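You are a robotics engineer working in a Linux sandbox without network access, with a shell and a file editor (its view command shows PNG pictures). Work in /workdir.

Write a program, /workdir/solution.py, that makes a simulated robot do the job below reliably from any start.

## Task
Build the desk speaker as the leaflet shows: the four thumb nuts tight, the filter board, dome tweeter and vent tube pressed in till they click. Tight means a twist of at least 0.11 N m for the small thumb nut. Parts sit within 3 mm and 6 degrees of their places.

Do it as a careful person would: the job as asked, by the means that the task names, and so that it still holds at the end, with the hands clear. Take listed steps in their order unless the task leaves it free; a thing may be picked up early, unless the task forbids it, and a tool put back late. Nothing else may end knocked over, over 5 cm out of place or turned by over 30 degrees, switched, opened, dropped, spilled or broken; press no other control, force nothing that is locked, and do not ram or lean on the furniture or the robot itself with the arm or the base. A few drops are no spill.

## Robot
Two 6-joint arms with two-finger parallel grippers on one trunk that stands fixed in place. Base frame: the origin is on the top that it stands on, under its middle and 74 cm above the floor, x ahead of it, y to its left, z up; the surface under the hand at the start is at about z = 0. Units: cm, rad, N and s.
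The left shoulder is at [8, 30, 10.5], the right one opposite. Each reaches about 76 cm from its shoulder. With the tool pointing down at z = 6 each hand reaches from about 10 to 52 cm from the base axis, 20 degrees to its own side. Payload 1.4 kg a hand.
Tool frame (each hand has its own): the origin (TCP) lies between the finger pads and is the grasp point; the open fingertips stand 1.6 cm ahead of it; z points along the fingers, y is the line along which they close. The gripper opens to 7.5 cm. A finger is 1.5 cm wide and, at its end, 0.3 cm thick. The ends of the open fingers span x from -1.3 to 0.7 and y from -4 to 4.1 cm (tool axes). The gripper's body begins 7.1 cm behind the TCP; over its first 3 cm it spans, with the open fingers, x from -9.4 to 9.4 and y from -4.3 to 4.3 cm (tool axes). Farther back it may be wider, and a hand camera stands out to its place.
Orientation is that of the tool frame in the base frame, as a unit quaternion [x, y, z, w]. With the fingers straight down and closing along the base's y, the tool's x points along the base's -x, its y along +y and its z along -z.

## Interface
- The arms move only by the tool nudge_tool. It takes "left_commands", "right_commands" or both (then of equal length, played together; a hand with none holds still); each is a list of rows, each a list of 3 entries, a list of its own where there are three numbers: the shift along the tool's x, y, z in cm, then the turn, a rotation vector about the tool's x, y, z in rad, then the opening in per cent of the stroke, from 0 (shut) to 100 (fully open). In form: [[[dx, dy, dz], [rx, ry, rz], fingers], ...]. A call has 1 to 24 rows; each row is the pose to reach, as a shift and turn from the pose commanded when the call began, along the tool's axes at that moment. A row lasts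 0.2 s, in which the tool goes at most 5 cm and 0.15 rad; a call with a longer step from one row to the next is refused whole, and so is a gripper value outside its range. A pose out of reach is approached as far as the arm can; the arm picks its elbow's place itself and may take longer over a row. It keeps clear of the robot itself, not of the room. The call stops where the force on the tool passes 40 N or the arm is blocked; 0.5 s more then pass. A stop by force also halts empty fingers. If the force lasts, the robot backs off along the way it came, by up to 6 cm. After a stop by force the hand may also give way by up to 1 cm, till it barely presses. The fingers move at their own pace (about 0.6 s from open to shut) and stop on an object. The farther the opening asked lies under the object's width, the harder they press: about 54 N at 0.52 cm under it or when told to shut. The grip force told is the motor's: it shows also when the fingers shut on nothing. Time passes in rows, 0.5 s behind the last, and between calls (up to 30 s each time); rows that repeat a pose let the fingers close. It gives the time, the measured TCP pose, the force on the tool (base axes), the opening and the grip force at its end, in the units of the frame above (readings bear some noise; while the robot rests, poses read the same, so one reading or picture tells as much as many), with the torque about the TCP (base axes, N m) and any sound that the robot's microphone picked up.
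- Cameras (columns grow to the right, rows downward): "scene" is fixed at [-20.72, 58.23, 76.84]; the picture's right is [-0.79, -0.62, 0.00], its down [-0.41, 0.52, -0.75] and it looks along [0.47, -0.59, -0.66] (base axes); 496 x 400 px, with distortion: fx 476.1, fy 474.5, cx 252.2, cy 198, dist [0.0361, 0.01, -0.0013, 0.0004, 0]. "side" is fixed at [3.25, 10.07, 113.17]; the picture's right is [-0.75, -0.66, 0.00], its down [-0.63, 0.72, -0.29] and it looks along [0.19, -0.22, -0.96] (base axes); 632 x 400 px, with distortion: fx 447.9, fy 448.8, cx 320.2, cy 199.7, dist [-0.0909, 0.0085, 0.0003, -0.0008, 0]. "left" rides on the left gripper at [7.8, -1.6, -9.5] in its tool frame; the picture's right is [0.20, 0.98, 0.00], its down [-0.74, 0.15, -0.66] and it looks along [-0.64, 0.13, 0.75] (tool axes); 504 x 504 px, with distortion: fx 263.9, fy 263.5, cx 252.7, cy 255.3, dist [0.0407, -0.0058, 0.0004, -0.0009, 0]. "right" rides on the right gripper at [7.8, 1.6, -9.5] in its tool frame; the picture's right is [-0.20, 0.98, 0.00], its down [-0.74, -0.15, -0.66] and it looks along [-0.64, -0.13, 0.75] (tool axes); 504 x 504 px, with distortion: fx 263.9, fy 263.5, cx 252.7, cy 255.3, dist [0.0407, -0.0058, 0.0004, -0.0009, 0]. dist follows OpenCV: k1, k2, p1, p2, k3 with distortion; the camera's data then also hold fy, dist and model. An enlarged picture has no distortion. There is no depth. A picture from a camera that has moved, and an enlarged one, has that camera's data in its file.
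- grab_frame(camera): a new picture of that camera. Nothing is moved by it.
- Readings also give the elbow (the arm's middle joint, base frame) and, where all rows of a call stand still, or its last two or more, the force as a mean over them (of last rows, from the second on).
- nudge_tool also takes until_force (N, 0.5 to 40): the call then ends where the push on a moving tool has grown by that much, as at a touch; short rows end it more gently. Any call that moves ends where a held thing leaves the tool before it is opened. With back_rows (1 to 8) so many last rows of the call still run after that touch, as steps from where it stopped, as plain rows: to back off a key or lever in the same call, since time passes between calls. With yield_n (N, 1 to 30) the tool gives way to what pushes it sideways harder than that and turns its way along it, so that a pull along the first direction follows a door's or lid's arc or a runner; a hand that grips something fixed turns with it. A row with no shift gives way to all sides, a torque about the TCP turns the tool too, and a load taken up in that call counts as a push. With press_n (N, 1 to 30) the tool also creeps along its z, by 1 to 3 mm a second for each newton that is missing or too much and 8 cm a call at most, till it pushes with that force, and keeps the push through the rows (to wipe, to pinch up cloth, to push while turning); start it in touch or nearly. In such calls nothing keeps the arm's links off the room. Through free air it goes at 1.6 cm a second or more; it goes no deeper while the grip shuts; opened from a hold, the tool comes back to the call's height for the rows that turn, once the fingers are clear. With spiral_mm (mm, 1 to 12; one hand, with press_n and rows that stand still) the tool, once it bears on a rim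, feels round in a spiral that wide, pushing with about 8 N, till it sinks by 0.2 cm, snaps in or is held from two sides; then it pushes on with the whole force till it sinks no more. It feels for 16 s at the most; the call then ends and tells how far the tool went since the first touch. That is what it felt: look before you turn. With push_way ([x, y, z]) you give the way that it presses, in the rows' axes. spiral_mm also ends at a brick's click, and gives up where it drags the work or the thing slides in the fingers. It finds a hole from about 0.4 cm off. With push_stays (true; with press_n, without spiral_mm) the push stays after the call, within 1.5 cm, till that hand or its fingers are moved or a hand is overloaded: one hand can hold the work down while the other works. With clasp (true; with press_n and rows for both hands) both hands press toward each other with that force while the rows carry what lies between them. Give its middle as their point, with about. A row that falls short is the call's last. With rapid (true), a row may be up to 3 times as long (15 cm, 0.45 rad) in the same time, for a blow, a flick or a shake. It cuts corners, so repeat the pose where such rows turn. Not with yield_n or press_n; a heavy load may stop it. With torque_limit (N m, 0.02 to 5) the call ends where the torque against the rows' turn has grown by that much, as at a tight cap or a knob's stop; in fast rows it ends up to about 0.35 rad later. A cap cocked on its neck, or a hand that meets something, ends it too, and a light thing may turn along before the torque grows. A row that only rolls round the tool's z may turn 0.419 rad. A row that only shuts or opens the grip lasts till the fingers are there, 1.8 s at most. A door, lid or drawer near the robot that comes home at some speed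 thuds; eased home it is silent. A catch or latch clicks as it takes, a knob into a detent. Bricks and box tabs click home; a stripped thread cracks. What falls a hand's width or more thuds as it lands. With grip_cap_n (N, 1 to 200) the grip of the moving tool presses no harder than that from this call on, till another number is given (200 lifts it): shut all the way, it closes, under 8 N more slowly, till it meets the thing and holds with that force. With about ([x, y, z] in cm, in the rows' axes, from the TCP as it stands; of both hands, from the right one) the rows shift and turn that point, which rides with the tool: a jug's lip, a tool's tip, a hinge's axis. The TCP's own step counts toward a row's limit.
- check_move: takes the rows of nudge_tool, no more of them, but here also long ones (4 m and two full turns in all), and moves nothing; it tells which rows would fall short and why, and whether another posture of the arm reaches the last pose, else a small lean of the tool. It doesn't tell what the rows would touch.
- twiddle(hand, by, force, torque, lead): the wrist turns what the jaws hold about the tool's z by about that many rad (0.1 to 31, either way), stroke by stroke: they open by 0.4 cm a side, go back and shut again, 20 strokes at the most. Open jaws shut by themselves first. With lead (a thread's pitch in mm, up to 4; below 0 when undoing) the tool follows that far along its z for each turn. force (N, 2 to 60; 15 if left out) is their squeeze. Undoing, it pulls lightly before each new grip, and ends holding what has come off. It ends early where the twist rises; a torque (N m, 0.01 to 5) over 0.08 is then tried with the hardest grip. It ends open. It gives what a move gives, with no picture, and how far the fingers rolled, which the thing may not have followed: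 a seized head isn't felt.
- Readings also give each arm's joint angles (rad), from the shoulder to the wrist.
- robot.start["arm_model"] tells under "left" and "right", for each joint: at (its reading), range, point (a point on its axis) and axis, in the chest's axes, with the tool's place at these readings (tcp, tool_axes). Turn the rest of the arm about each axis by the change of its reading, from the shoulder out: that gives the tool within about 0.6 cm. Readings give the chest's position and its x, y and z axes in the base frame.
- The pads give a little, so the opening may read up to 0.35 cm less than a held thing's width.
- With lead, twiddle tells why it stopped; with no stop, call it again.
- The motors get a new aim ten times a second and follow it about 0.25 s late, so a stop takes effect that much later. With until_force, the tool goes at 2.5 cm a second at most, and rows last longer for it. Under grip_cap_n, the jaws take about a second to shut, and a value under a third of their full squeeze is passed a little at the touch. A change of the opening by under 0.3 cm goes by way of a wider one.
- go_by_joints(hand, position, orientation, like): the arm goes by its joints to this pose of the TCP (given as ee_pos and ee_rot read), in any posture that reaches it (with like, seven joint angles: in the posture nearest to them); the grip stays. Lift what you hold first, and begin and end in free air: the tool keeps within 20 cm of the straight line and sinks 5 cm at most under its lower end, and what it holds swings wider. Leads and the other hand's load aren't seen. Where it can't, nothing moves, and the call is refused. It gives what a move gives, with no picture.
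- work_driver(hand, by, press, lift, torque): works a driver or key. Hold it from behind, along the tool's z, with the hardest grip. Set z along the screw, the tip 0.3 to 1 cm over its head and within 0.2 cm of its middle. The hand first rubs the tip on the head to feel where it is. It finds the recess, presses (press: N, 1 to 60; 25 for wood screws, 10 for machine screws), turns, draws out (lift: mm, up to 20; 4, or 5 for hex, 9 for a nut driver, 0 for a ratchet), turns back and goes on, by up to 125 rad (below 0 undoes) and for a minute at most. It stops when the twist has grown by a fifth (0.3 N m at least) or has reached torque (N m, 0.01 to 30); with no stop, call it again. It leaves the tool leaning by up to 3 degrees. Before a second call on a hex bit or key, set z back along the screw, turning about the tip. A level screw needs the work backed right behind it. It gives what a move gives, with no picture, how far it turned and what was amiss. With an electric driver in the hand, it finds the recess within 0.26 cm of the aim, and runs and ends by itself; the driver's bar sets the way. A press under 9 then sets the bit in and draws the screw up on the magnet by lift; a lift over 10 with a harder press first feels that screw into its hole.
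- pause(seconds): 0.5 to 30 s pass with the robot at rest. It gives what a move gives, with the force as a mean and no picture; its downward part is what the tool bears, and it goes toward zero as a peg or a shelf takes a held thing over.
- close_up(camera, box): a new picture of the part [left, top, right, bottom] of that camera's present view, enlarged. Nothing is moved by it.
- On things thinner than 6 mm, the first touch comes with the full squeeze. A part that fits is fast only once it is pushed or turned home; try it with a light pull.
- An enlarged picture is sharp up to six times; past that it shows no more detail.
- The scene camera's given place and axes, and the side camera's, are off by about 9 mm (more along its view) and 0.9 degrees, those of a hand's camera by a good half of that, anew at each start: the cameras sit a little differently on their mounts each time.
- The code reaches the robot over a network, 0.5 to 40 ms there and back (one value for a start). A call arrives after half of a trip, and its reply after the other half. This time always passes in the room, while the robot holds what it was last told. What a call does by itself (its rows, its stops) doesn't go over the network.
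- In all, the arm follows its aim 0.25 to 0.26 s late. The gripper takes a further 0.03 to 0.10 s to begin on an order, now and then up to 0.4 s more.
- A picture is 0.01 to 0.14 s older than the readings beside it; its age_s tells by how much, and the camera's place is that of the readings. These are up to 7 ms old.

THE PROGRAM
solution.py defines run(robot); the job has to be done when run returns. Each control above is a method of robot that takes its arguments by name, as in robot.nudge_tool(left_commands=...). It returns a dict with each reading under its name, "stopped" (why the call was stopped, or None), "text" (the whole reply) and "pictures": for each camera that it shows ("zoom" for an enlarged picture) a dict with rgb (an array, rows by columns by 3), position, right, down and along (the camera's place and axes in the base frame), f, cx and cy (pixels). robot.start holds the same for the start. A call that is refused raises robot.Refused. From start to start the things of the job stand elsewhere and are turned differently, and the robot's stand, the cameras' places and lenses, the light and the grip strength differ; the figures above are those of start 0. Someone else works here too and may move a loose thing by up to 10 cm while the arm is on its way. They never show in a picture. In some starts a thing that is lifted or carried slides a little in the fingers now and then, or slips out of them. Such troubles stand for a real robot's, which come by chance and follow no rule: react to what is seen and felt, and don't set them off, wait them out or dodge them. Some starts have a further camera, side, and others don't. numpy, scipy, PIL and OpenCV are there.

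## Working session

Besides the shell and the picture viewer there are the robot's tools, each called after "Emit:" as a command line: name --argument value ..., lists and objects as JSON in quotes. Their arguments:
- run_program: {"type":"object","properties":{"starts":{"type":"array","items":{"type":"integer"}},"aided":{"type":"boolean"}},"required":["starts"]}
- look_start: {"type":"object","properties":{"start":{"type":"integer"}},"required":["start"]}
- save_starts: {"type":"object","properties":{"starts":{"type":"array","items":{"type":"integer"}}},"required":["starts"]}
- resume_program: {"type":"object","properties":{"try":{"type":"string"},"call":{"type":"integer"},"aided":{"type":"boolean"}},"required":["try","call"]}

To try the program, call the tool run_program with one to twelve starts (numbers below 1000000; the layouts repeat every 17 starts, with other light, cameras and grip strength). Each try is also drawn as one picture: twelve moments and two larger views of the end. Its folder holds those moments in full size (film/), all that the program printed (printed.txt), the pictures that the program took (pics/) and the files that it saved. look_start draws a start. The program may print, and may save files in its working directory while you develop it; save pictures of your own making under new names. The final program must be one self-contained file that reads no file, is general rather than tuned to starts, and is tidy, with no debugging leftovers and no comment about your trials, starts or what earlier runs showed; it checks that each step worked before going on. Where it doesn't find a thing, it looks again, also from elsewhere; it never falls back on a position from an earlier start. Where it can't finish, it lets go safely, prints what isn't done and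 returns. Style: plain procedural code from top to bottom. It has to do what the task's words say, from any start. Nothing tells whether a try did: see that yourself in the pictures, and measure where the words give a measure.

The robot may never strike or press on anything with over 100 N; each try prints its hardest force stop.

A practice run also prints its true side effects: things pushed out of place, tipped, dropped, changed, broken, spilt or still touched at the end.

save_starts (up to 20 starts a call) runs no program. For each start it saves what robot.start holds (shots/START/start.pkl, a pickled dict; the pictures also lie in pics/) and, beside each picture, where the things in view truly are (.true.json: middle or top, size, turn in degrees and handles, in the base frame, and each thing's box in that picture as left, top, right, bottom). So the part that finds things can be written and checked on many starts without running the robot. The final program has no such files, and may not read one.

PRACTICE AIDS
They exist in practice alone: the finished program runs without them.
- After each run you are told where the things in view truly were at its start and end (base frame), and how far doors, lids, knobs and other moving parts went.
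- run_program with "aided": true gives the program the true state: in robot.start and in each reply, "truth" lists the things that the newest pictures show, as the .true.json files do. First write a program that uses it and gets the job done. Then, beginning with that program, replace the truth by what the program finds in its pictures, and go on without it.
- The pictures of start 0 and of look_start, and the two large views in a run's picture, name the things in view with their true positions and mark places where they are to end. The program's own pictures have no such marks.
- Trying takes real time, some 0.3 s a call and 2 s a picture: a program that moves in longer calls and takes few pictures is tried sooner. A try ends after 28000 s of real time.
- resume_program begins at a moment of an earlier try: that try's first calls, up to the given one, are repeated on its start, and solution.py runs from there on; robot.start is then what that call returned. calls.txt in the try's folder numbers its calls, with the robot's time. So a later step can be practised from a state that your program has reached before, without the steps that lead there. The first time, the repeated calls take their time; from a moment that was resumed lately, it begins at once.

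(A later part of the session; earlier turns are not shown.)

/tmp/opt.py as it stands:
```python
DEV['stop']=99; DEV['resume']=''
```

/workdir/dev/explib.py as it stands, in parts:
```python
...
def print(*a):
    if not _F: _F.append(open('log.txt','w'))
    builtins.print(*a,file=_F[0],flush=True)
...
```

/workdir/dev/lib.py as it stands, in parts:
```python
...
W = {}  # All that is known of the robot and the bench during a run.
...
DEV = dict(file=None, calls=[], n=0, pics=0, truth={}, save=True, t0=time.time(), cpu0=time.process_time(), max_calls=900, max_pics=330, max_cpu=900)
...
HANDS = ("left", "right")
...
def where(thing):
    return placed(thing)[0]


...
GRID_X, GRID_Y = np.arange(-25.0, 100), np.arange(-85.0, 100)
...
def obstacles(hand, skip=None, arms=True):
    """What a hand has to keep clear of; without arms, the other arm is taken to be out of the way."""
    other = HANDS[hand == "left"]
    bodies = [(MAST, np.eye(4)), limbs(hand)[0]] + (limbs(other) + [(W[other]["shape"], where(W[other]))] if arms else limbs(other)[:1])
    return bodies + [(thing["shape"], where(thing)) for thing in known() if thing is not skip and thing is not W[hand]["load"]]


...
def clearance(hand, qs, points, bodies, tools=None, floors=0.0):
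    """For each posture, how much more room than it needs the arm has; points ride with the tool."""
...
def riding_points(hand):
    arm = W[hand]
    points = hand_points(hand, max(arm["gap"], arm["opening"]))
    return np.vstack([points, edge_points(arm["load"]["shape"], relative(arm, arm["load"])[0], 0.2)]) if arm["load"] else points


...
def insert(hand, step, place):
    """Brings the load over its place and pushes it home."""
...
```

```bash
cd /workdir; cat dev/devlib.py dev/build.py dev/go.sh dev/mont.py; cat /tmp/p.py; ls /tmp/*.py
```

```text
import builtins, time, pickle, os, gzip
np.set_printoptions(precision=2, suppress=True, linewidth=200)
DEV = dict(file=None, calls=[], n=0, pics=0, truth={}, save=True, t0=time.time(), cpu0=time.process_time(), max_calls=900, max_pics=330, max_cpu=900, max_wall=2400)
class Budget(BaseException): pass
SHORT={'desk speaker cabinet':'cabinet','damping ring':'ring','window brace':'brace','walnut dowel':'dowel','front baffle':'baffle','bass driver':'driver','filter board':'board','small thumb nut':'nut','dome tweeter':'tweeter','bass vent tube':'tube'}
def note(*a):
    if DEV['file'] is None: DEV['file'] = open('log.txt', 'w')
    builtins.print(f"[{DEV['n']}]", *a, file=DEV['file'], flush=True)
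def truth_error(thing):
    L = [t for t in DEV['truth'] or [] if SHORT.get(t['name']) == thing['kind'] and 'centre' in t]
    if not L: return ''
    T = where(thing); c = apply(T, thing['shape']['middle'])
    t = min(L, key=lambda t: np.linalg.norm(c - t['centre']))
    return f"err {c - t['centre']} tilt {t['tilt']}"
def note_found(thing):
    T = where(thing); note('FOUND', thing['kind'], T[:3, 3], f"yaw {np.degrees(np.arctan2(T[1,0],T[0,0])):.0f}", truth_error(thing))
START = int(os.getcwd().split('start')[-1]) if 'start' in os.getcwd() else -1
DEV['skip'] = {}; DEV['fits'] = []
def note_fit(view, thing, T, best, part, pixels, match, blur, cov, others):
    DEV['fits'].append(dict(n=DEV['n'], pic=view['pic'], camera=view['camera']['name'], balance=view['balance'], kind=thing['kind'], state=thing.get('state'), body=thing['shape'], T=T, cov=cov, others=others, fitted=best[1], share=best[0]))
    d = untwist(inv(T) @ best[1])
    note('fit', view['camera']['name'], f"pic{view.get('pic')}", thing['kind'], thing.get('state', ''), f"share {best[0]:.2f} col {best[3]:.2f} part {part:.2f} px {pixels:.0f} m0 {match:.2f} blur {blur:.1f} d", d[:3], np.degrees(d[3:]).round(1))
    view.setdefault('fits', []).append((thing['shape'], best[1], scene_of(view, thing), best[0]))
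    if DEV['save'] and view['focal'][0] > 280 and view['camera']['name'] in HANDS: cv2.imwrite(f"f{view['pic']:03d}.jpg", overlay(view))
def overlay(view):
    img = np.clip(view['smooth'][:, :, ::-1], 0, 255).astype(np.uint8).copy()
    for body, T, others, s in view.get('fits', []):
        for u in outline(view, body, T, others, 900)[1]: cv2.circle(img, tuple(np.round(u * 16).astype(int).tolist()), 9, (255, 0, 255) if s > .4 else (0, 0, 255), -1, cv2.LINE_AA, 4)
    return img
def note_call(name, arguments, reply):
    DEV['n'] += 1
    if DEV['n'] > DEV['max_calls'] or DEV['pics'] > DEV['max_pics'] or time.process_time() - DEV['cpu0'] > DEV['max_cpu'] or time.time() - DEV['t0'] > DEV['max_wall']: raise Budget()
    if reply.get('truth'): DEV['truth'] = reply['truth'] if isinstance(reply['truth'], list) else reply['truth']['things']
    DEV['all'].update({t['name']: t for t in DEV['truth'] or []})
    DEV['pics'] += len(reply.get('pictures') or {})
    keep = {k: v for k, v in reply.items() if k != 'pictures'}
    keep['pictures'] = {c: {a: b for a, b in p.items() if a != 'rgb'} for c, p in (reply.get('pictures') or {}).items()}
    DEV['calls'].append((name, arguments, keep))
    if 'time' in reply:
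        h = arguments.get('hand') or ('left' if 'left_commands' in arguments else 'right')
        extra = {k: v for k, v in arguments.items() if not k.endswith('commands') and k != 'hand'}
        odd = [l for l in reply['text'].split('\n') if not l.startswith(('time', 'left', 'right', 'chest'))]
        note(name, h, f"t={reply['time']:.1f} rows {len(arguments.get(h + '_commands', []))}", extra or '', 'at', where(W[h])[:3, 3], 'F', reply[h + '_ft_force'], 'gap', reply[h + '_finger_gap'], reply[h + '_grasp_force'], reply['stopped'] or '', *odd)
def note_end():
    pickle.dump(DEV['calls'], open('calls.pkl', 'wb')); pickle.dump(DEV['fits'], open('fits.pkl', 'wb'))
    for t in known(): note('end', t['kind'], t['state'], where(t)[:3, 3], truth_error(t))
    note('cpu', time.process_time(), 'pics', DEV['pics'], 'wall', time.time() - DEV['t0'])
DEV['stop'] = 99; DEV['resume'] = None
def checkpoint(k):
    W['step'] = k; note('CHECKPOINT step', k, 'call', DEV['n'], f"cpu {time.process_time() - DEV['cpu0']:.0f} wall {time.time() - DEV['t0']:.0f}")
    pickle.dump(({a: b for a, b in W.items() if a != 'robot'}, DEV['n'], DEV['pics'], DEV['all']), gzip.open(f'ck{k}.pkl', 'wb', 1))
def resumed(robot):
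    if not DEV['resume']: return False
    w, DEV['n'], DEV['pics'], DEV['all'] = pickle.load(gzip.open(DEV['resume'], 'rb')); W.clear(); W.update(w, robot=robot)
    for t in W['things']: t['shape'] = SHAPES['empty holder' if t['kind'] == 'holder' and t['state'] != 'missing' else t['kind']]
    return True
def truth_place(thing):
    """true place of the thing in the true cabinet's frame"""
    L = [t for t in DEV['truth'] or [] if SHORT.get(t['name']) == thing['kind'] and 'centre' in t]; c = DEV['all'].get('desk speaker cabinet')
    if not L or not c: return ''
    C = at(*c['centre'][:2], 0, np.radians(c['yaw'])); m = apply(inv(where(one('cabinet'))) @ where(thing), thing['shape']['middle'])
    t = min(L, key=lambda t: np.linalg.norm(apply(inv(C), t['centre']) - m))
    return f"TRUE in cabinet {apply(inv(C), t['centre'])} foot {t['foot_top_z']} yaw {t['yaw'] - c['yaw']:.0f} tilt {t['tilt']} cabinet {c['centre']} {c['yaw']}"
DEV['all'] = {}
import sys,glob,re
mode=sys.argv[1] if len(sys.argv)>1 else 'dev'
parts=[open(f).read().rstrip('\n') for f in sorted(glob.glob('/workdir/src/*.py'))]
if mode!='final': parts.insert(1,open('/workdir/dev/devlib.py').read())
parts+=[open(f).read() for f in sys.argv[2:]]
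s='\n\n\n'.join(parts)+'\n'
if mode=='final': s=''.join(l for l in s.splitlines(True) if not l.rstrip().endswith('#DEV'))
compile(s,'solution.py','exec')
open('/workdir/dev/lib.py' if mode=='lib' else '/workdir/solution.py','w').write(s)
#!/bin/bash
# go.sh [stop] [resume pickle]  -> dev build
echo "DEV['stop']=${1:-99}; DEV['resume']='$2'" > /tmp/opt.py
cd /workdir && python3 dev/build.py dev /tmp/opt.py ${@:3}
import sys, cv2, numpy as np
def mont(files, out, cols=2, scale=1.0, label=True):
    ims=[cv2.imread(f) if isinstance(f,str) else f for f in files]
    ims=[cv2.resize(i,None,fx=scale,fy=scale,interpolation=cv2.INTER_AREA if scale<1 else cv2.INTER_CUBIC) for i in ims]
    h=max(i.shape[0] for i in ims); w=max(i.shape[1] for i in ims)
    rows=(len(ims)+cols-1)//cols
    M=np.zeros((rows*h,cols*w,3),np.uint8)
    for k,i in enumerate(ims):
        y,x=(k//cols)*h,(k%cols)*w
        M[y:y+i.shape[0],x:x+i.shape[1]]=i
        if label and isinstance(files[k],str):
            p=files[k].split('/')
            t=p[-1][:-4] if p[0]!='shots' else p[1]
            cv2.putText(M,t,(x+3,y+14),0,0.5,(0,0,0),3); cv2.putText(M,t,(x+3,y+14),0,0.5,(0,255,255),1)
    cv2.imwrite(out,M)
if __name__=="__main__":
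    mont(sys.argv[4:],sys.argv[1],int(sys.argv[2]),float(sys.argv[3]))
# offline planner test on the true layouts
import sys,pickle,time; sys.path.insert(0,'/workdir/dev')
import lib; from lib import *
from truth import things, SHORT
lib.DEV['file']=open('/dev/null','w')
class R: pass
JOBS=[("board",6.2,0,1.2,7),("ring",-4.6,0,1.2,7),("brace",1.8,0,1.2,7)]+[("dowel",10.3*a,5.8*b,5.4,3) for a,b in CORNERS]+[("baffle",0,0,7.2,2.5),("driver",-4.6,0,4.78,5.5)]+[("nut",-4.6+3.32*a,3.32*b,8.8,2) for a,b in CORNERS]+[("tube",6.2,-3.4,4.8,4.6),("tweeter",6.2,2.7,6.6,2.8)]
for n in map(int,sys.argv[1:]):
    r=R(); r.start=pickle.load(open(f'/workdir/shots/{n}/start.pkl','rb')); begin(r)
    for name in W['cameras']:
        v=develop(name,r.start['pictures'][name])
    for t in things(n):
        k=SHORT.get(t['name'])
        if not k: continue
        th=next((x for x in W['things'] if x['kind']==k and x['state']=='missing'),None)
        if th is None: continue
        c=t['centre']; yaw=np.radians(t['yaw'])
        put(th,None,at(c[0],c[1],{'brace':.6,'baffle':1.2}.get(k,0),yaw),[.01]*6); th['state']='loose'
        if k=='brace':
            th['T']=at(c[0],c[1],.6,yaw+np.pi/2*0)
            h=one('holder'); put(h,None,at(c[0],c[1],0,yaw),[.01]*6); h.update(state='loose',shape=SHAPES['empty holder'])
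    for name in W['cameras']:
        v=develop(name,r.start['pictures'][name]); note_bench(v,unexplained(v))
    out=[]; t0=time.time()
    for k,x,y,z,h in JOBS:
        th=next((t for t in known('loose') if t['kind']==k),None)
        if th is None: out.append(k[:3]+'?'); continue
        goal=where(one('cabinet'))@at(x,y,z); p=plan(th,goal,h,k=='nut'); s=k[:3]+':'
        if p and not p['final']:
            s+=f"{p['hand'][0]}{np.degrees(p['way'][1]):.0f}>"; put(th,None,p['goal'],[.01]*6); p=plan(th,goal,h,k=='nut')
        s+=f"{p['hand'][0]}{np.degrees(p['way'][1]):.0f}"+(f"g{GRIPS[k].index(p['way'][0])}" if len(GRIPS[k])>1 else '') if p else 'FAIL'
        out.append(s); put(th,one('cabinet'),at(x,y,z),[.01]*6); th['state']='fitted'
    print(n,*out,f"{time.time()-t0:.0f}s",flush=True)
/tmp/a.py
/tmp/a2.py
/tmp/c.py
/tmp/c2.py
/tmp/c3.py
/tmp/e.py
/tmp/f.py
/tmp/k.py
/tmp/k2.py
/tmp/k3.py
/tmp/k4.py
/tmp/m1.py
/tmp/opt.py
/tmp/p.py
/tmp/s.py
/tmp/t.py
/tmp/v.py
/tmp/x.py
/tmp/x1.py
```

```bash
cd /workdir; for s in 4 11 14; do echo == $s; grep -n "travel\|PLAN\|scan" runs/010_start$s/log.txt | awk '{print}' | uniq -f3 | head -24 | cut -c1-150; done; ls runs/010_start4 | head -30; ls runs/010_start4/pics | head -3
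```

```text
== 4
36:[0] travel left [0.   0.15 1.59 1.35 1.57 0.  ] 12
42:[5] travel left [-0.7  -0.16  1.49  1.22  1.57  0.  ] 23
44:[6] travel right [0.   0.15 1.59 1.35 1.57 0.  ] 13
50:[11] travel right [-0.7  -0.16  1.49  1.22  1.57  0.  ] 24
52:[12] travel left [ 0.3   0.    1.72  1.37  1.57 -0.  ] 28
54:[13] scan left 11.570961286010299
91:[14] travel left [ 0.41  0.03  1.51  1.28  1.55 -0.78] 13
93:[15] scan left 10.923035407590023
127:[16] travel left [ 0.73 -0.03  1.76  1.29  1.52 -1.74] 18
129:[17] scan left 10.599336827651136
158:[18] travel left [-0.71 -0.17  1.5   1.17  1.51  0.01] 44
161:[20] travel right [ 1.2  -0.03  1.48  1.29  1.57  0.  ] no route
162:[20] travel right [ 0.9  -0.03  1.48  1.29  1.57  0.  ] no route
163:[20] travel right [ 1.02  0.06  1.48  1.31  1.6  -0.79] no route
164:[20] travel right [1.08 0.06 1.48 1.31 1.54 0.79] no route
165:[20] travel right [0.9  0.13 1.25 1.26 1.57 0.  ] no route
166:[20] travel right [1.2  0.13 1.25 1.26 1.57 0.  ] no route
167:[20] travel right [1.09 0.35 1.21 1.33 1.54 1.19] no route
168:[20] travel right [1.2  0.47 0.95 1.18 1.57 0.  ] no route
169:[20] travel right [0.78 0.06 1.48 1.31 1.54 0.79] no route
170:[20] travel right [ 1.01  0.35  1.21  1.33  1.6  -1.19] no route
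171:[20] travel right [ 0.6  -0.03  1.48  1.29  1.57  0.  ] no route
172:[20] travel right [ 0.72  0.06  1.48  1.31  1.6  -0.79] no route
173:[20] travel right [ 1.2  -0.03  1.48  1.29  1.57  0.  ] no route
== 11
30:[0] travel left [0.   0.15 1.59 1.35 1.57 0.  ] 12
36:[5] travel left [-0.7  -0.16  1.49  1.22  1.57 -0.  ] 23
38:[6] travel right [0.   0.15 1.59 1.35 1.57 0.  ] 13
44:[11] travel right [-0.7  -0.16  1.49  1.22  1.57 -0.  ] 23
46:[12] travel left [ 0.   -0.22  1.96  1.4   1.57 -0.  ] 25
48:[13] scan left 11.660970938043517
82:[14] travel left [-0.42 -0.03  1.76  1.33  1.57  1.71] 25
84:[15] scan left 11.596906852847932
94:[16] travel left [-0.41  0.35  1.22  1.32  1.56  1.12] 20
96:[17] scan left 11.503007542057418
116:[18] travel left [-0.7  -0.16  1.5   1.2   1.58 -0.07] 27
118:[19] travel right [ 1.2  -0.03  1.48  1.29  1.57 -0.  ] 40
120:[20] scan right 16.53947979958472
142:[21] travel right [ 1.03  0.06  1.45  1.3   1.62 -0.75] 11
144:[22] scan right 16.13405404716759
161:[23] travel right [1.1  0.05 1.45 1.29 1.56 0.83] 12
163:[24] scan right 15.351330243578158
183:[25] travel right [-0.69 -0.17  1.47  1.19  1.59  0.03] 44
185:[26] travel left [ 1.32  0.07  1.48  1.29  1.62 -0.85] 48
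188:[28] scan left 671.1408316020668
194:[29] travel left [-1.31  0.06  1.47  1.29  1.55  0.73] 58
197:[31] scan left 379.2853336019212
199:[32] travel left [ 1.2  -0.03  1.48  1.27  1.58 -0.06] 53
202:[34] scan left 314.61733636606243
== 14
35:[0] travel left [0.   0.15 1.59 1.35 1.57 0.  ] 12
41:[5] travel left [-0.7  -0.16  1.49  1.22  1.57  0.  ] 24
43:[6] travel right [0.   0.15 1.59 1.35 1.57 0.  ] 13
49:[11] travel right [-0.7  -0.16  1.49  1.22  1.57  0.  ] 24
51:[12] travel left [0.9  0.   1.72 1.37 1.57 0.  ] 39
53:[13] scan left 10.248472647740511
82:[14] travel left [0.79 0.05 1.49 1.28 1.53 0.83] 14
84:[15] scan left 9.774757275706701
112:[16] travel left [ 0.74 -0.01  1.75  1.3   1.56  1.78] 13
114:[17] scan left 9.015801734792932
131:[18] travel left [-0.69 -0.16  1.5   1.19  1.59  0.04] 44
133:[19] travel right [ 0.9  -0.03  1.48  1.29  1.57  0.  ] no route
134:[19] travel right [ 1.2  -0.03  1.48  1.29  1.57  0.  ] no route
135:[19] travel right [1.08 0.06 1.48 1.31 1.54 0.79] no route
136:[19] travel right [1.09 0.35 1.21 1.33 1.54 1.19] no route
137:[19] travel right [ 1.02  0.06  1.48  1.31  1.6  -0.79] no route
138:[19] travel right [0.9  0.13 1.25 1.26 1.57 0.  ] no route
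139:[19] travel right [ 0.6  -0.03  1.48  1.29  1.57  0.  ] no route
140:[19] travel right [ 0.72  0.06  1.48  1.31  1.6  -0.79] no route
141:[19] travel right [1.2  0.13 1.25 1.26 1.57 0.  ] no route
142:[19] travel right [ 1.01  0.35  1.21  1.33  1.6  -1.19] no route
143:[19] travel right [ 1.32  0.06  1.48  1.31  1.6  -0.79] no route
144:[19] travel right [ 0.71  0.35  1.21  1.33  1.6  -1.19] no route
145:[19] travel right [ 0.9  -0.03  1.48  1.29  1.57  0.  ] no route
calls.pkl
calls.txt
ck3.pkl
ck4.pkl
ck5.pkl
ck6.pkl
f001.jpg
f002.jpg
f003.jpg
f004.jpg
f011.jpg
f012.jpg
f013.jpg
f015.jpg
f016.jpg
f017.jpg
f018.jpg
f019.jpg
f021.jpg
f022.jpg
f023.jpg
f024.jpg
f025.jpg
f027.jpg
f028.jpg
film
film.png
fits.pkl
log.txt
pics
000_left.json
000_left.png
000_right.json
```

```bash
cd /workdir; python3 dev/build.py lib; cat > /tmp/r.py <<'E'
import sys,pickle,gzip; sys.path.insert(0,'/workdir/dev')
import lib; from lib import *
lib.DEV['file']=open('/dev/null','w')
def load(f):
    w=pickle.load(gzip.open(f,'rb'))[0]; W.clear(); W.update(w)
if __name__=='__main__':
  import glob
  ims=[]
  for f in sys.argv[1:]:
    load(f)
    for h in HANDS:
        q=W[h]['q']; print(f,h,q,where(W[h])[:3,3],clearance(h,[q],riding_points(h),obstacles(h)))
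    im=np.dstack([W['bare'].reshape(len(GRID_X),-1)*0,W['bare'].reshape(len(GRID_X),-1)*120,W['tall']*5]).astype(np.uint8)
    im[...,0]=(W['to tall']<0)*255
    im=cv2.resize(im[::-1,::-1],None,fx=3,fy=3,interpolation=0); ims.append(im)
  cv2.imwrite('/tmp/a.png',np.hstack(ims))
E
ls runs/010_start*/ck*; python3 /tmp/r.py runs/010_start4/ck3.pkl runs/010_start14/ck0.pkl runs/010_start11/ck3.pkl
```

```text
runs/010_start0/ck0.pkl
runs/010_start0/ck1.pkl
runs/010_start0/ck2.pkl
runs/010_start11/ck3.pkl
runs/010_start11/ck4.pkl
runs/010_start14/ck0.pkl
runs/010_start14/ck1.pkl
runs/010_start14/ck2.pkl
runs/010_start14/ck3.pkl
runs/010_start14/ck4.pkl
runs/010_start3/ck2.pkl
runs/010_start3/ck3.pkl
runs/010_start3/ck4.pkl
runs/010_start3/ck5.pkl
runs/010_start3/ck6.pkl
runs/010_start3/ck7.pkl
runs/010_start4/ck3.pkl
runs/010_start4/ck4.pkl
runs/010_start4/ck5.pkl
runs/010_start4/ck6.pkl
runs/010_start6/ck3.pkl
runs/010_start6/ck4.pkl
runs/010_start6/ck5.pkl
runs/010_start6/ck6.pkl
runs/010_start6/ck7.pkl
runs/010_start6/ck8.pkl
runs/010_start4/ck3.pkl left [-0.71 -0.16  1.49  1.17  1.5   0.  ] [29.42 49.25 25.58] [2.]
runs/010_start4/ck3.pkl right [-0.7  -0.16  1.5   1.21  1.57 -0.  ] [ 28.87 -49.26  25.76] [-5.5]
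runs/010_start14/ck0.pkl left [-0.7  -0.18  1.51  1.2   1.58  0.05] [28.79 49.38 26.08] [2.]
runs/010_start14/ck0.pkl right [-0.7  -0.16  1.49  1.22  1.57  0.  ] [ 28.91 -49.21  25.86] [-5.5]
runs/010_start11/ck3.pkl left [-0.69 -0.17  1.49  1.19  1.59 -0.06] [28.85 49.17 25.91] [2.]
runs/010_start11/ck3.pkl right [-0.68 -0.16  1.47  1.18  1.59  0.04] [ 29.45 -49.41  25.68] [-5.5]
```

View /tmp/a.png

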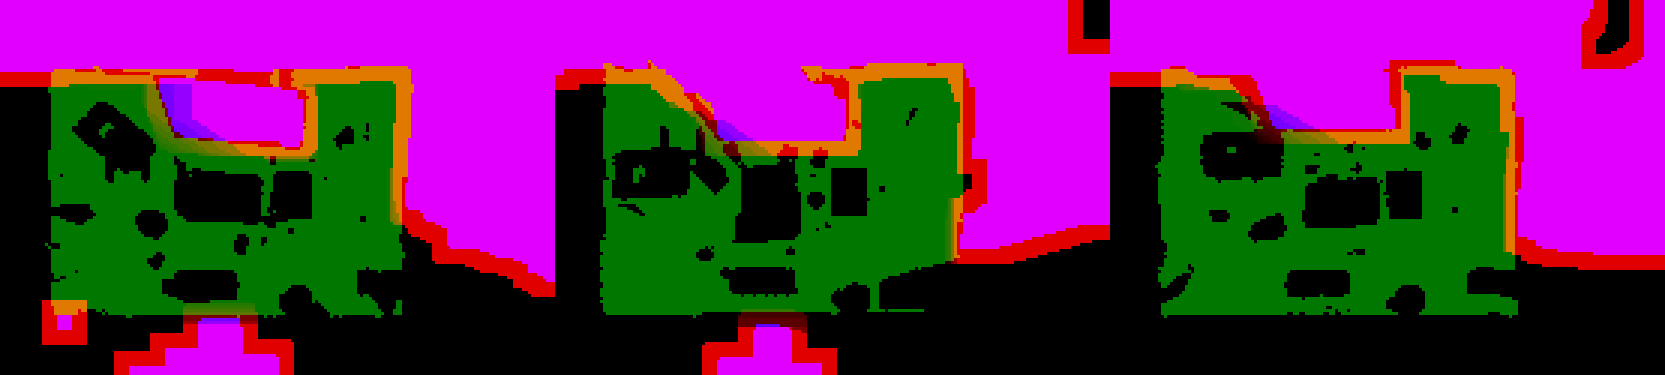

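```bash
cd /workdir; python3 dev/mont.py /tmp/b.png 2 1 shots/4/pics/*scene.png shots/14/pics/*scene.png  shots/2/pics/*scene.png shots/13/pics/*scene.png; ls shots/4/pics
```

```text
000_left.json
000_left.png
000_left.true.json
000_right.json
000_right.png
000_right.true.json
000_scene.json
000_scene.png
000_scene.true.json
000_side.json
000_side.png
000_side.true.json
```

View /tmp/b.png

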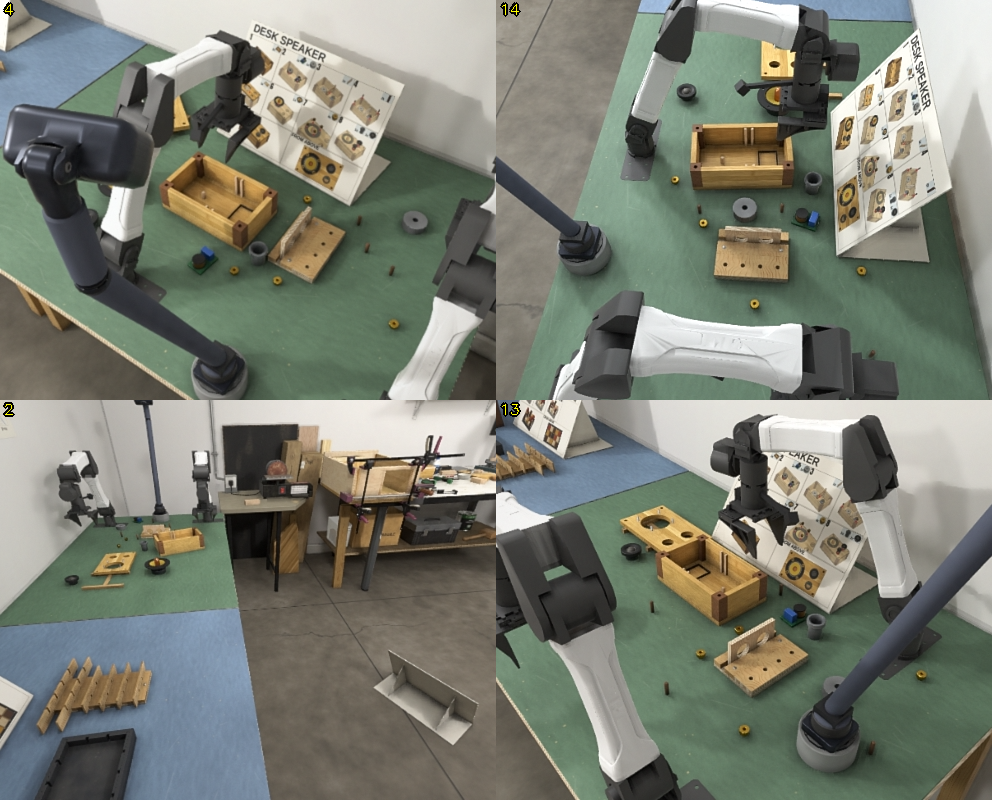

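```bash
cd /workdir; python3 -c "import mujoco" 2>&1 | tail -1; awk '/CHECKPOINT step 4/,/CHECKPOINT step 7/' runs/010_start3/log.txt | grep -v "no route\|settle\|travel" | cut -c1-175 | head -120
```

```text
[71] CHECKPOINT step 4 call 71 cpu 15 wall 179
[71] PLAN dowel ('right', ((0, 0, 1.9, 0, 0.78, 2.4), np.float64(0.13962634015954636), 4), True, np.float64(0.6337533973204137))
[72] nudge_tool right t=122.3 rows 9  at [29.21 10.22  6.42] F [0.7, -0.1, -0.5] gap 2.36 0.1 
[73] fit right pic24 dowel loose share 0.73 col 0.97 part 1.00 px 4705 m0 0.91 blur 18.9 d [-0.05 -0.03 -0.18] [-0.2  0.2 -0. ]
[74] nudge_tool right t=125.0 rows 10  at [29.14 10.51  4.24] F [0.9, 1.1, 1.1] gap 2.36 0.1 
[75] fit right pic25 dowel loose share 0.67 col 0.96 part 1.00 px 13252 m0 0.92 blur 18.3 d [0.05 0.02 0.05] [ 0.2 -0.2  0. ]
[76] nudge_tool right t=127.5 rows 9  at [28.81  9.99  3.52] F [0.9, 1.2, 0.3] gap 2.36 0.1 
[77] nudge_tool right t=129.9 rows 9  at [28.88 10.1   3.49] F [0.6, 0.1, -0.2] gap 2.36 0.0 
[78] nudge_tool right t=131.0 rows 2  at [28.89 10.1   3.47] F [-0.4, 1.1, 0.0] gap 0.63 57.9 
[79] nudge_tool right t=132.3 rows 4  at [28.83 10.14  7.44] F [-0.2, 0.2, -1.0] gap 0.63 57.9 
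[80] fit right pic26 dowel held share 0.59 col 0.81 part 0.80 px 7825 m0 0.78 blur 8.3 d [ 0.02  0.02 -0.03] [-0.2 -0.4  0.1]
[81] nudge_tool right t=135.8 rows 13  at [  7.   -12.74  12.09] F [1.3, 0.9, 1.1] gap 0.63 58.1 
[82] fit right pic27 cabinet loose share 0.82 col 0.98 part 0.75 px 32784 m0 0.98 blur 2.0 d [0.16 0.   0.04] [-0.2 -0.2  0.2]
[82] fit right pic27 dowel held share 0.40 col 0.71 part 0.80 px 520 m0 0.72 blur 0.8 d [ 0.01 -0.01 -0.  ] [-0.  -0.1 -0. ]
[82] fit right pic27 dowel held share 0.53 col 1.00 part 0.80 px 520 m0 0.72 blur 8.2 d [-1.11 -1.97 -0.67] [-4.1  2.1  0. ]
[83] nudge_tool right t=138.8 rows 10  at [  6.76 -10.82  12.1 ] F [0.8, -0.5, 0.2] gap 0.63 58.2 
[84] fit right pic28 cabinet loose share 0.80 col 0.99 part 0.33 px 131661 m0 0.99 blur 2.1 d [-0.02 -0.02  0.05] [ 0.1 -0.1 -0.1]
[84] fit right pic28 dowel held share 0.05 col 0.77 part 1.00 px 6121 m0 0.76 blur 2.8 d [-0.05 -0.06  0.03] [0.2 0.3 0. ]
[84] fit right pic28 dowel held share 0.26 col 0.85 part 1.00 px 6121 m0 0.76 blur 26.0 d [-0.62 -0.87 -1.5 ] [-10.3   6.4  -0.4]
[85] nudge_tool right t=141.7 rows 9  at [  6.79 -10.91  11.75] F [-0.7, 0.2, -0.2] gap 0.63 57.6 
[86] nudge_tool right t=143.0 rows 4  at [  6.83 -10.88  10.96] F [-0.2, 0.5, -0.2] gap 0.63 57.9 
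[86] ENTER plain dowel [ 0.03 -0.04 -0.57] [-0.06 -0.12  0.01]
[87] nudge_tool right t=144.1 rows 5 {'until_force': 6} at [  6.84 -10.88  10.67] F [-0.8, -0.6, 0.3] gap 0.63 58.0 stopped in row 3 (right hand): the force on the tool change
[87] PUSH dowel 6 [ 0.03 -0.05  0.94] [-0.12 -0.07  0.01]
[88] nudge_tool right t=145.3 rows 6 {'until_force': 9.0} at [  6.82 -10.97  10.68] F [0.0, -1.1, -0.3] gap 0.63 57.4 stopped in row 4 (right hand): the force on the tool chan
[88] PUSH dowel 9.0 [-0.01 -0.1   0.94] [ 0.05 -0.22  0.07]
[89] nudge_tool right t=146.7 rows 6 {'until_force': 12} at [  6.82 -11.1   10.69] F [-1.0, -1.7, 1.5] gap 0.63 58.5 stopped in row 4 (right hand): the force on the tool chang
[89] PUSH dowel 12 [-0.1  -0.22  0.96] [-0.06 -0.06 -0.01]
[90] nudge_tool right t=147.8 rows 2  at [  6.82 -11.04  10.6 ] F [-0.4, -0.7, -0.5] gap 2.03 0.0 
[91] nudge_tool right t=148.9 rows 3  at [  6.8  -10.88  13.37] F [0.1, -0.7, -1.0] gap 2.03 0.1 
[92] fit right pic29 dowel fitted share 0.21 col 0.69 part 0.62 px 5027 m0 0.69 blur 9.7 d [-0.06  0.03  0.04] [-0.1 -0.2  0. ]
[92] PLACED dowel False [-0. -0. -0.] TRUE in cabinet [-8.41  6.39  8.7 ] foot [7.2, 10.2] yaw 18 tilt 0 cabinet [16.0, -3.7, 3.6] 78.0
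[92] CHECKPOINT step 5 call 92 cpu 17 wall 218
[92] PLAN dowel ('right', ((0, 0, 1.9, 0, 0.78, 2.4), np.float64(0.13962634015954636), 2), True, np.float64(0.5645127185930634))
[93] nudge_tool right t=152.4 rows 12  at [ 39.53 -14.57   6.02] F [0.8, 0.2, 0.2] gap 2.44 0.1 
[94] fit right pic30 dowel loose share 0.66 col 0.93 part 1.00 px 5353 m0 0.90 blur 17.5 d [-0.03  0.02 -0.01] [-0.  -0.1  0. ]
[95] nudge_tool right t=155.1 rows 10  at [ 39.77 -14.56   3.69] F [0.5, 0.3, 0.4] gap 2.44 0.0 
[96] fit right pic31 dowel loose share 0.64 col 0.94 part 1.00 px 14278 m0 0.95 blur 16.6 d [ 0.02 -0.    0.05] [ 0.2 -0.2 -0. ]
[97] nudge_tool right t=157.8 rows 9  at [ 39.81 -14.69   3.61] F [-0.2, -0.5, -0.1] gap 2.44 0.1 
[98] nudge_tool right t=158.9 rows 2  at [ 39.82 -14.69   3.61] F [-1.1, -0.1, 0.4] gap 0.69 57.8 
[99] nudge_tool right t=160.5 rows 5  at [ 39.84 -14.73   7.32] F [-1.2, -0.5, -0.3] gap 0.69 57.7 
[100] fit right pic32 dowel held share 0.52 col 0.80 part 0.85 px 8994 m0 0.79 blur 8.6 d [0.04 0.02 0.  ] [-0.4 -0.6  0.1]
[101] nudge_tool right t=163.7 rows 12  at [22.91  4.44 12.17] F [-1.1, -2.8, -1.1] gap 0.69 57.7 
[102] fit right pic33 cabinet loose share 0.77 col 0.99 part 0.24 px 53322 m0 0.94 blur 9.5 d [-0.06  0.07 -0.05] [-0.   0.   0.2]
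[102] fit right pic33 dowel held share 0.50 col 0.74 part 0.83 px 532 m0 0.74 blur 0.8 d [ 0.    0.01 -0.01] [ 0.1 -0.1 -0. ]
[103] nudge_tool right t=166.3 rows 9  at [22.73  4.71 11.28] F [-0.6, -1.0, -0.8] gap 0.69 58.1 
[104] fit right pic34 cabinet loose share 0.68 col 0.98 part 0.19 px 70932 m0 0.97 blur 7.8 d [ 0.01 -0.05  0.03] [-0.  -0.1 -0.1]
[104] fit right pic34 dowel held share 0.57 col 0.83 part 0.83 px 4394 m0 0.83 blur 2.4 d [-0.02 -0.01  0.  ] [-0.4  0.3  0. ]
[105] nudge_tool right t=168.8 rows 9  at [22.73  4.57 11.09] F [0.1, -0.7, -1.7] gap 0.69 58.0 
[106] nudge_tool right t=171.1 rows 9  at [22.72  4.61 11.01] F [0.7, -1.2, -0.5] gap 0.69 57.5 
[107] nudge_tool right t=172.6 rows 5  at [22.72  4.58 10.1 ] F [0.8, 2.4, 0.3] gap 0.69 57.9 
[107] ENTER plain dowel [-0.02 -0.01 -0.65] [ 0.01 -0.01 -0.1 ]
[108] nudge_tool right t=174.1 rows 5 {'until_force': 6} at [22.71  4.57  9.  ] F [-0.6, -1.1, 0.3] gap 0.69 58.3 stopped in row 5 (right hand): the force on the tool changed 
[108] PUSH dowel 6 [-0.04  0.    0.05] [ 0.11 -0.09 -0.1 ]
[109] nudge_tool right t=175.2 rows 2  at [22.71  4.59  9.01] F [-0.1, -0.2, 0.9] gap 2.07 0.1 
[110] nudge_tool right t=176.3 rows 3  at [22.67  4.56 11.91] F [0.3, 0.1, -0.7] gap 2.07 0.0 
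[111] fit right pic35 dowel fitted share 0.56 col 1.00 part 0.59 px 4205 m0 1.00 blur 9.8 d [-0.05  0.    0.09] [-0.3 -0.2 -0. ]
[111] PLACED dowel True [-0.01  0.    0.07] TRUE in cabinet [10.23 -5.8   6.9 ] foot [5.4, 8.4] yaw 55 tilt 0 cabinet [16.0, -3.7, 3.6] 78.0
[111] CHECKPOINT step 6 call 111 cpu 19 wall 251
[111] PLAN dowel ('right', ((0, 0, 1.9, 0, 0.78, 2.4), np.float64(0.0), 5), True, np.float64(0.638984261424985))
[112] nudge_tool right t=179.4 rows 9  at [ 42.65 -12.64   6.28] F [-4.7, -3.5, -0.8] gap 2.42 0.0 
[113] fit right pic36 dowel loose share 0.68 col 0.92 part 1.00 px 4765 m0 0.90 blur 18.2 d [-0.02 -0.08 -0.05] [ 0.   0.1 -0. ]
[114] nudge_tool right t=182.1 rows 10  at [ 42.7  -12.81   3.98] F [-0.4, -1.0, 0.5] gap 2.42 0.0 
[115] fit right pic37 dowel loose share 0.50 col 0.94 part 1.00 px 13272 m0 0.88 blur 19.1 d [-0.01  0.05  0.05] [0.1 0.1 0. ]
[116] nudge_tool right t=184.9 rows 9  at [ 42.7  -12.91   3.48] F [1.8, 1.5, 0.0] gap 2.42 0.1 
[117] nudge_tool right t=186.0 rows 2  at [ 42.71 -12.9    3.48] F [-0.5, 0.3, 0.1] gap 0.66 58.0 
[118] nudge_tool right t=187.3 rows 4  at [ 42.76 -12.94   7.16] F [4.3, 2.0, 0.8] gap 0.66 58.2 
[119] fit right pic38 dowel held share 0.50 col 0.69 part 0.75 px 7320 m0 0.68 blur 8.6 d [-0.02 -0.    0.03] [ 0.4 -0.   0. ]
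[120] nudge_tool right t=191.4 rows 16  at [11.63  7.32 12.13] F [0.2, 0.7, 0.7] gap 0.66 58.0 
[121] fit right pic39 cabinet loose share 0.81 col 0.98 part 0.25 px 49989 m0 1.00 blur 5.6 d [ 0.02 -0.05 -0.02] [-0.1  0.  -0.1]
[121] fit right pic39 dowel held share 0.29 col 0.64 part 0.75 px 434 m0 0.64 blur 0.8 d [ 0.    0.01 -0.  ] [ 0.2 -0.1  0. ]
[121] fit right pic39 dowel held share 0.45 col 0.99 part 0.75 px 434 m0 0.64 blur 8.1 d [0.01 0.06 0.16] [ 39.6 -10.9   0.1]
[122] nudge_tool right t=192.9 rows 21  at [11.48  6.78 11.15] F [0.3, -1.9, -1.3] gap 0.66 58.0 
[123] fit right pic40 cabinet loose share 0.68 col 0.99 part 0.24 px 103366 m0 0.99 blur 5.8 d [-0.16  0.07  0.02] [ 0.1  0.4 -0. ]
[123] fit right pic40 dowel held share 0.31 col 0.98 part 0.97 px 3134 m0 0.94 blur 3.2 d [ 0.01  0.   -0.14] [-0.1 -0.4 -0.1]
[123] fit right pic40 dowel held share 0.36 col 1.00 part 0.97 px 3134 m0 0.94 blur 23.9 d [ 0.04 -0.07 -0.57] [-0.4 -0.7  0.1]
[124] nudge_tool right t=194.4 rows 19  at [11.51  6.66 10.79] F [0.9, -0.1, 0.5] gap 0.66 58.7 
[125] nudge_tool right t=195.3 rows 19  at [11.45  6.44 10.76] F [0.5, 3.5, 2.8] gap 0.66 58.3 
[126] nudge_tool right t=196.2 rows 19  at [11.47  6.39 10.73] F [-0.1, 3.2, 5.0] gap 0.66 58.1 
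[127] nudge_tool right t=197.4 rows 24  at [11.42  6.3  10.69] F [-0.2, 3.4, 5.8] gap 0.66 57.9 
[127] ENTER plain dowel [-0.39 -1.24  0.32] [ 34.15 -10.     0.56]
[128] nudge_tool right t=202.7 rows 24  at [11.4   5.33  9.68] F [-0.7, -1.6, -0.5] gap 0.66 58.0 
[128] ENTER wiggle dowel 0.45 0 [-0.75 -2.37 -0.67] [30.55 -9.01  0.58]
[129] nudge_tool right t=203.8 rows 4 {'until_force': 6} at [11.41  5.34  9.31] F [-0.4, -3.0, -1.0] gap 0.66 58.3 stopped in row 3 (right hand): the force on the tool changed
[129] PUSH dowel 6 [-0.75 -2.4   0.76] [29.98 -8.76  0.54]
[130] nudge_tool right t=204.7 rows 12 {'until_force': 9.0} at [11.31  5.32  9.17] F [0.6, -3.8, -1.3] gap 0.66 57.9 
[130] PUSH dowel 9.0 [-0.85 -2.39  0.62] [29.68 -8.78  0.63]
[131] nudge_tool right t=207.2 rows 10  at [11.65  4.75 13.36] F [1.0, 3.4, 1.2] gap 0.66 58.2 
[132] nudge_tool right t=210.2 rows 12 {'until_force': 12} at [11.41  5.23  8.95] F [-0.1, -4.6, 1.4] gap 0.66 58.3 
[132] PUSH dowel 12 [-0.81 -2.53  0.4 ] [29.31 -8.38  0.39]
[133] nudge_tool right t=212.5 rows 9  at [11.66  4.77 13.15] F [0.3, 2.6, 2.0] gap 0.66 58.4 
[134] nudge_tool right t=213.6 rows 2  at [11.7   4.69 13.12] F [0.0, 1.2, 1.0] gap 1.98 0.0 
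[135] nudge_tool right t=216.0 rows 9  at [12.19  0.75 19.09] F [-0.5, 1.8, 1.9] gap 1.98 0.0 
[136] fit right pic41 dowel fitted share 0.15 col 1.00 part 0.48 px 3734 m0 0.50 blur 18.0 d [ 0.37 -0.47 -0.86] [-0.4 -0.1 -0.5]
[136] PLACED dowel False [ 0. -0.  0.] TRUE in cabinet [4.62 0.37 2.  ] foot [1.0, 2.9] yaw -74 tilt 74 cabinet [16.0, -3.7, 3.6] 78.0
[136] CHECKPOINT step 7 call 136 cpu 22 wall 302
```

```bash
cd /workdir/runs/010_start3; python3 ../../dev/mont.py /tmp/b.png 3 0.8 f026.jpg f028.jpg f029.jpg f038.jpg f040.jpg f034.jpg; python3 -c "
import cv2;print(cv2.imread('f026.jpg').shape)"; cd ../010_start14; awk '/CHECKPOINT step 0/,/CHECKPOINT step 1/' log.txt | grep -v "no route\|settle\|travel" | tail -22 | cut -c1-215
```

```text
(504, 504, 3)
[49] nudge_tool left t=119.1 rows 22  at [37.04 26.53 11.  ] F [-2.3, 0.7, -0.8] gap 5.44 58.5 
[50] fit left pic15 cabinet loose share 0.78 col 0.92 part 0.25 px 71678 m0 0.89 blur 4.8 d [ 0.28  0.16 -0.09] [-0.2 -0.1 -0.2]
[50] fit left pic15 board held share 0.49 col 0.83 part 1.00 px 7608 m0 0.80 blur 8.1 d [ 0.06  0.05 -0.02] [-0.1  0.9  0.3]
[51] nudge_tool left t=122.0 rows 9  at [36.84 26.58 10.71] F [-0.4, 0.5, -1.5] gap 5.44 59.2 
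[52] nudge_tool left t=125.2 rows 13  at [37.26 26.55  4.75] F [0.0, -0.4, -1.4] gap 5.44 58.5 
[53] fit left pic16 cabinet loose share 0.36 col 0.87 part 0.21 px 171480 m0 0.85 blur 8.1 d [-0.08 -0.04  0.02] [-0.   0.3  0.1]
[53] fit left pic16 board held share 0.35 col 0.74 part 1.00 px 29328 m0 0.75 blur 1.7 d [0.02 0.01 0.  ] [-0.2 -0.2 -0. ]
[53] fit left pic16 board held share 0.36 col 0.74 part 1.00 px 29328 m0 0.75 blur 15.8 d [0.02 0.01 0.  ] [-0.2 -0.3 -0. ]
[54] nudge_tool left t=128.6 rows 9  at [37.16 26.49  4.43] F [0.4, -0.3, -0.7] gap 5.44 58.9 
[55] nudge_tool left t=129.9 rows 4  at [37.24 26.47  3.89] F [1.6, -0.7, 3.4] gap 5.44 58.7 
[55] ENTER plain board [ 0.04 -0.06 -0.32] [ 0.05 -0.25 -0.05]
[56] nudge_tool left t=131.4 rows 4 {'until_force': 14} at [37.18 26.53  3.89] F [-2.2, -0.1, 0.7] gap 5.44 59.5 stopped in row 4 (left hand): the force on the tool changed by as much as was asked; the commanded pos
[56] PUSH board 14 [-0.01  0.01  0.06] [ 0.18 -0.33  0.15]
[57] nudge_tool left t=133.3 rows 7 {'until_force': 21.0} at [37.18 26.53  3.89] F [-5.4, 0.4, 0.6] gap 5.44 59.2 stopped in row 7 (left hand): the force on the tool changed by as much as was asked; the commanded po
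[57] PUSH board 21.0 [0.   0.02 0.06] [ 0.19 -0.46  0.01]
[58] nudge_tool left t=135.6 rows 9 {'until_force': 28} at [37.18 26.57  3.9 ] F [0.2, -0.6, 1.6] gap 5.44 58.5 stopped in row 9 (left hand): the force on the tool changed by as much as was asked; the commanded pose
[58] PUSH board 28 [0.02 0.05 0.07] [ 0.13 -0.9  -0.02]
[59] nudge_tool left t=137.0 rows 2  at [37.25 26.55  3.85] F [-4.0, 0.9, 0.9] gap 5.57 2.1 
[60] nudge_tool left t=138.8 rows 6  at [37.14 26.58 10.19] F [0.5, 0.0, -1.7] gap 5.57 1.6 
[61] fit left pic17 board fitted share 0.00 col 0.00 part 0.95 px 40200 m0 0.11 blur 8.0 d [0. 0. 0.] [0. 0. 0.]
[61] PLACED board False [ 0. -0.  0.] TRUE in cabinet [ 6.02 -0.02  8.9 ] foot [7.6, 10.2] yaw 0 tilt 1 cabinet [31.1, 26.1, 3.6] 5.0
[61] CHECKPOINT step 1 call 61 cpu 44 wall 196
```

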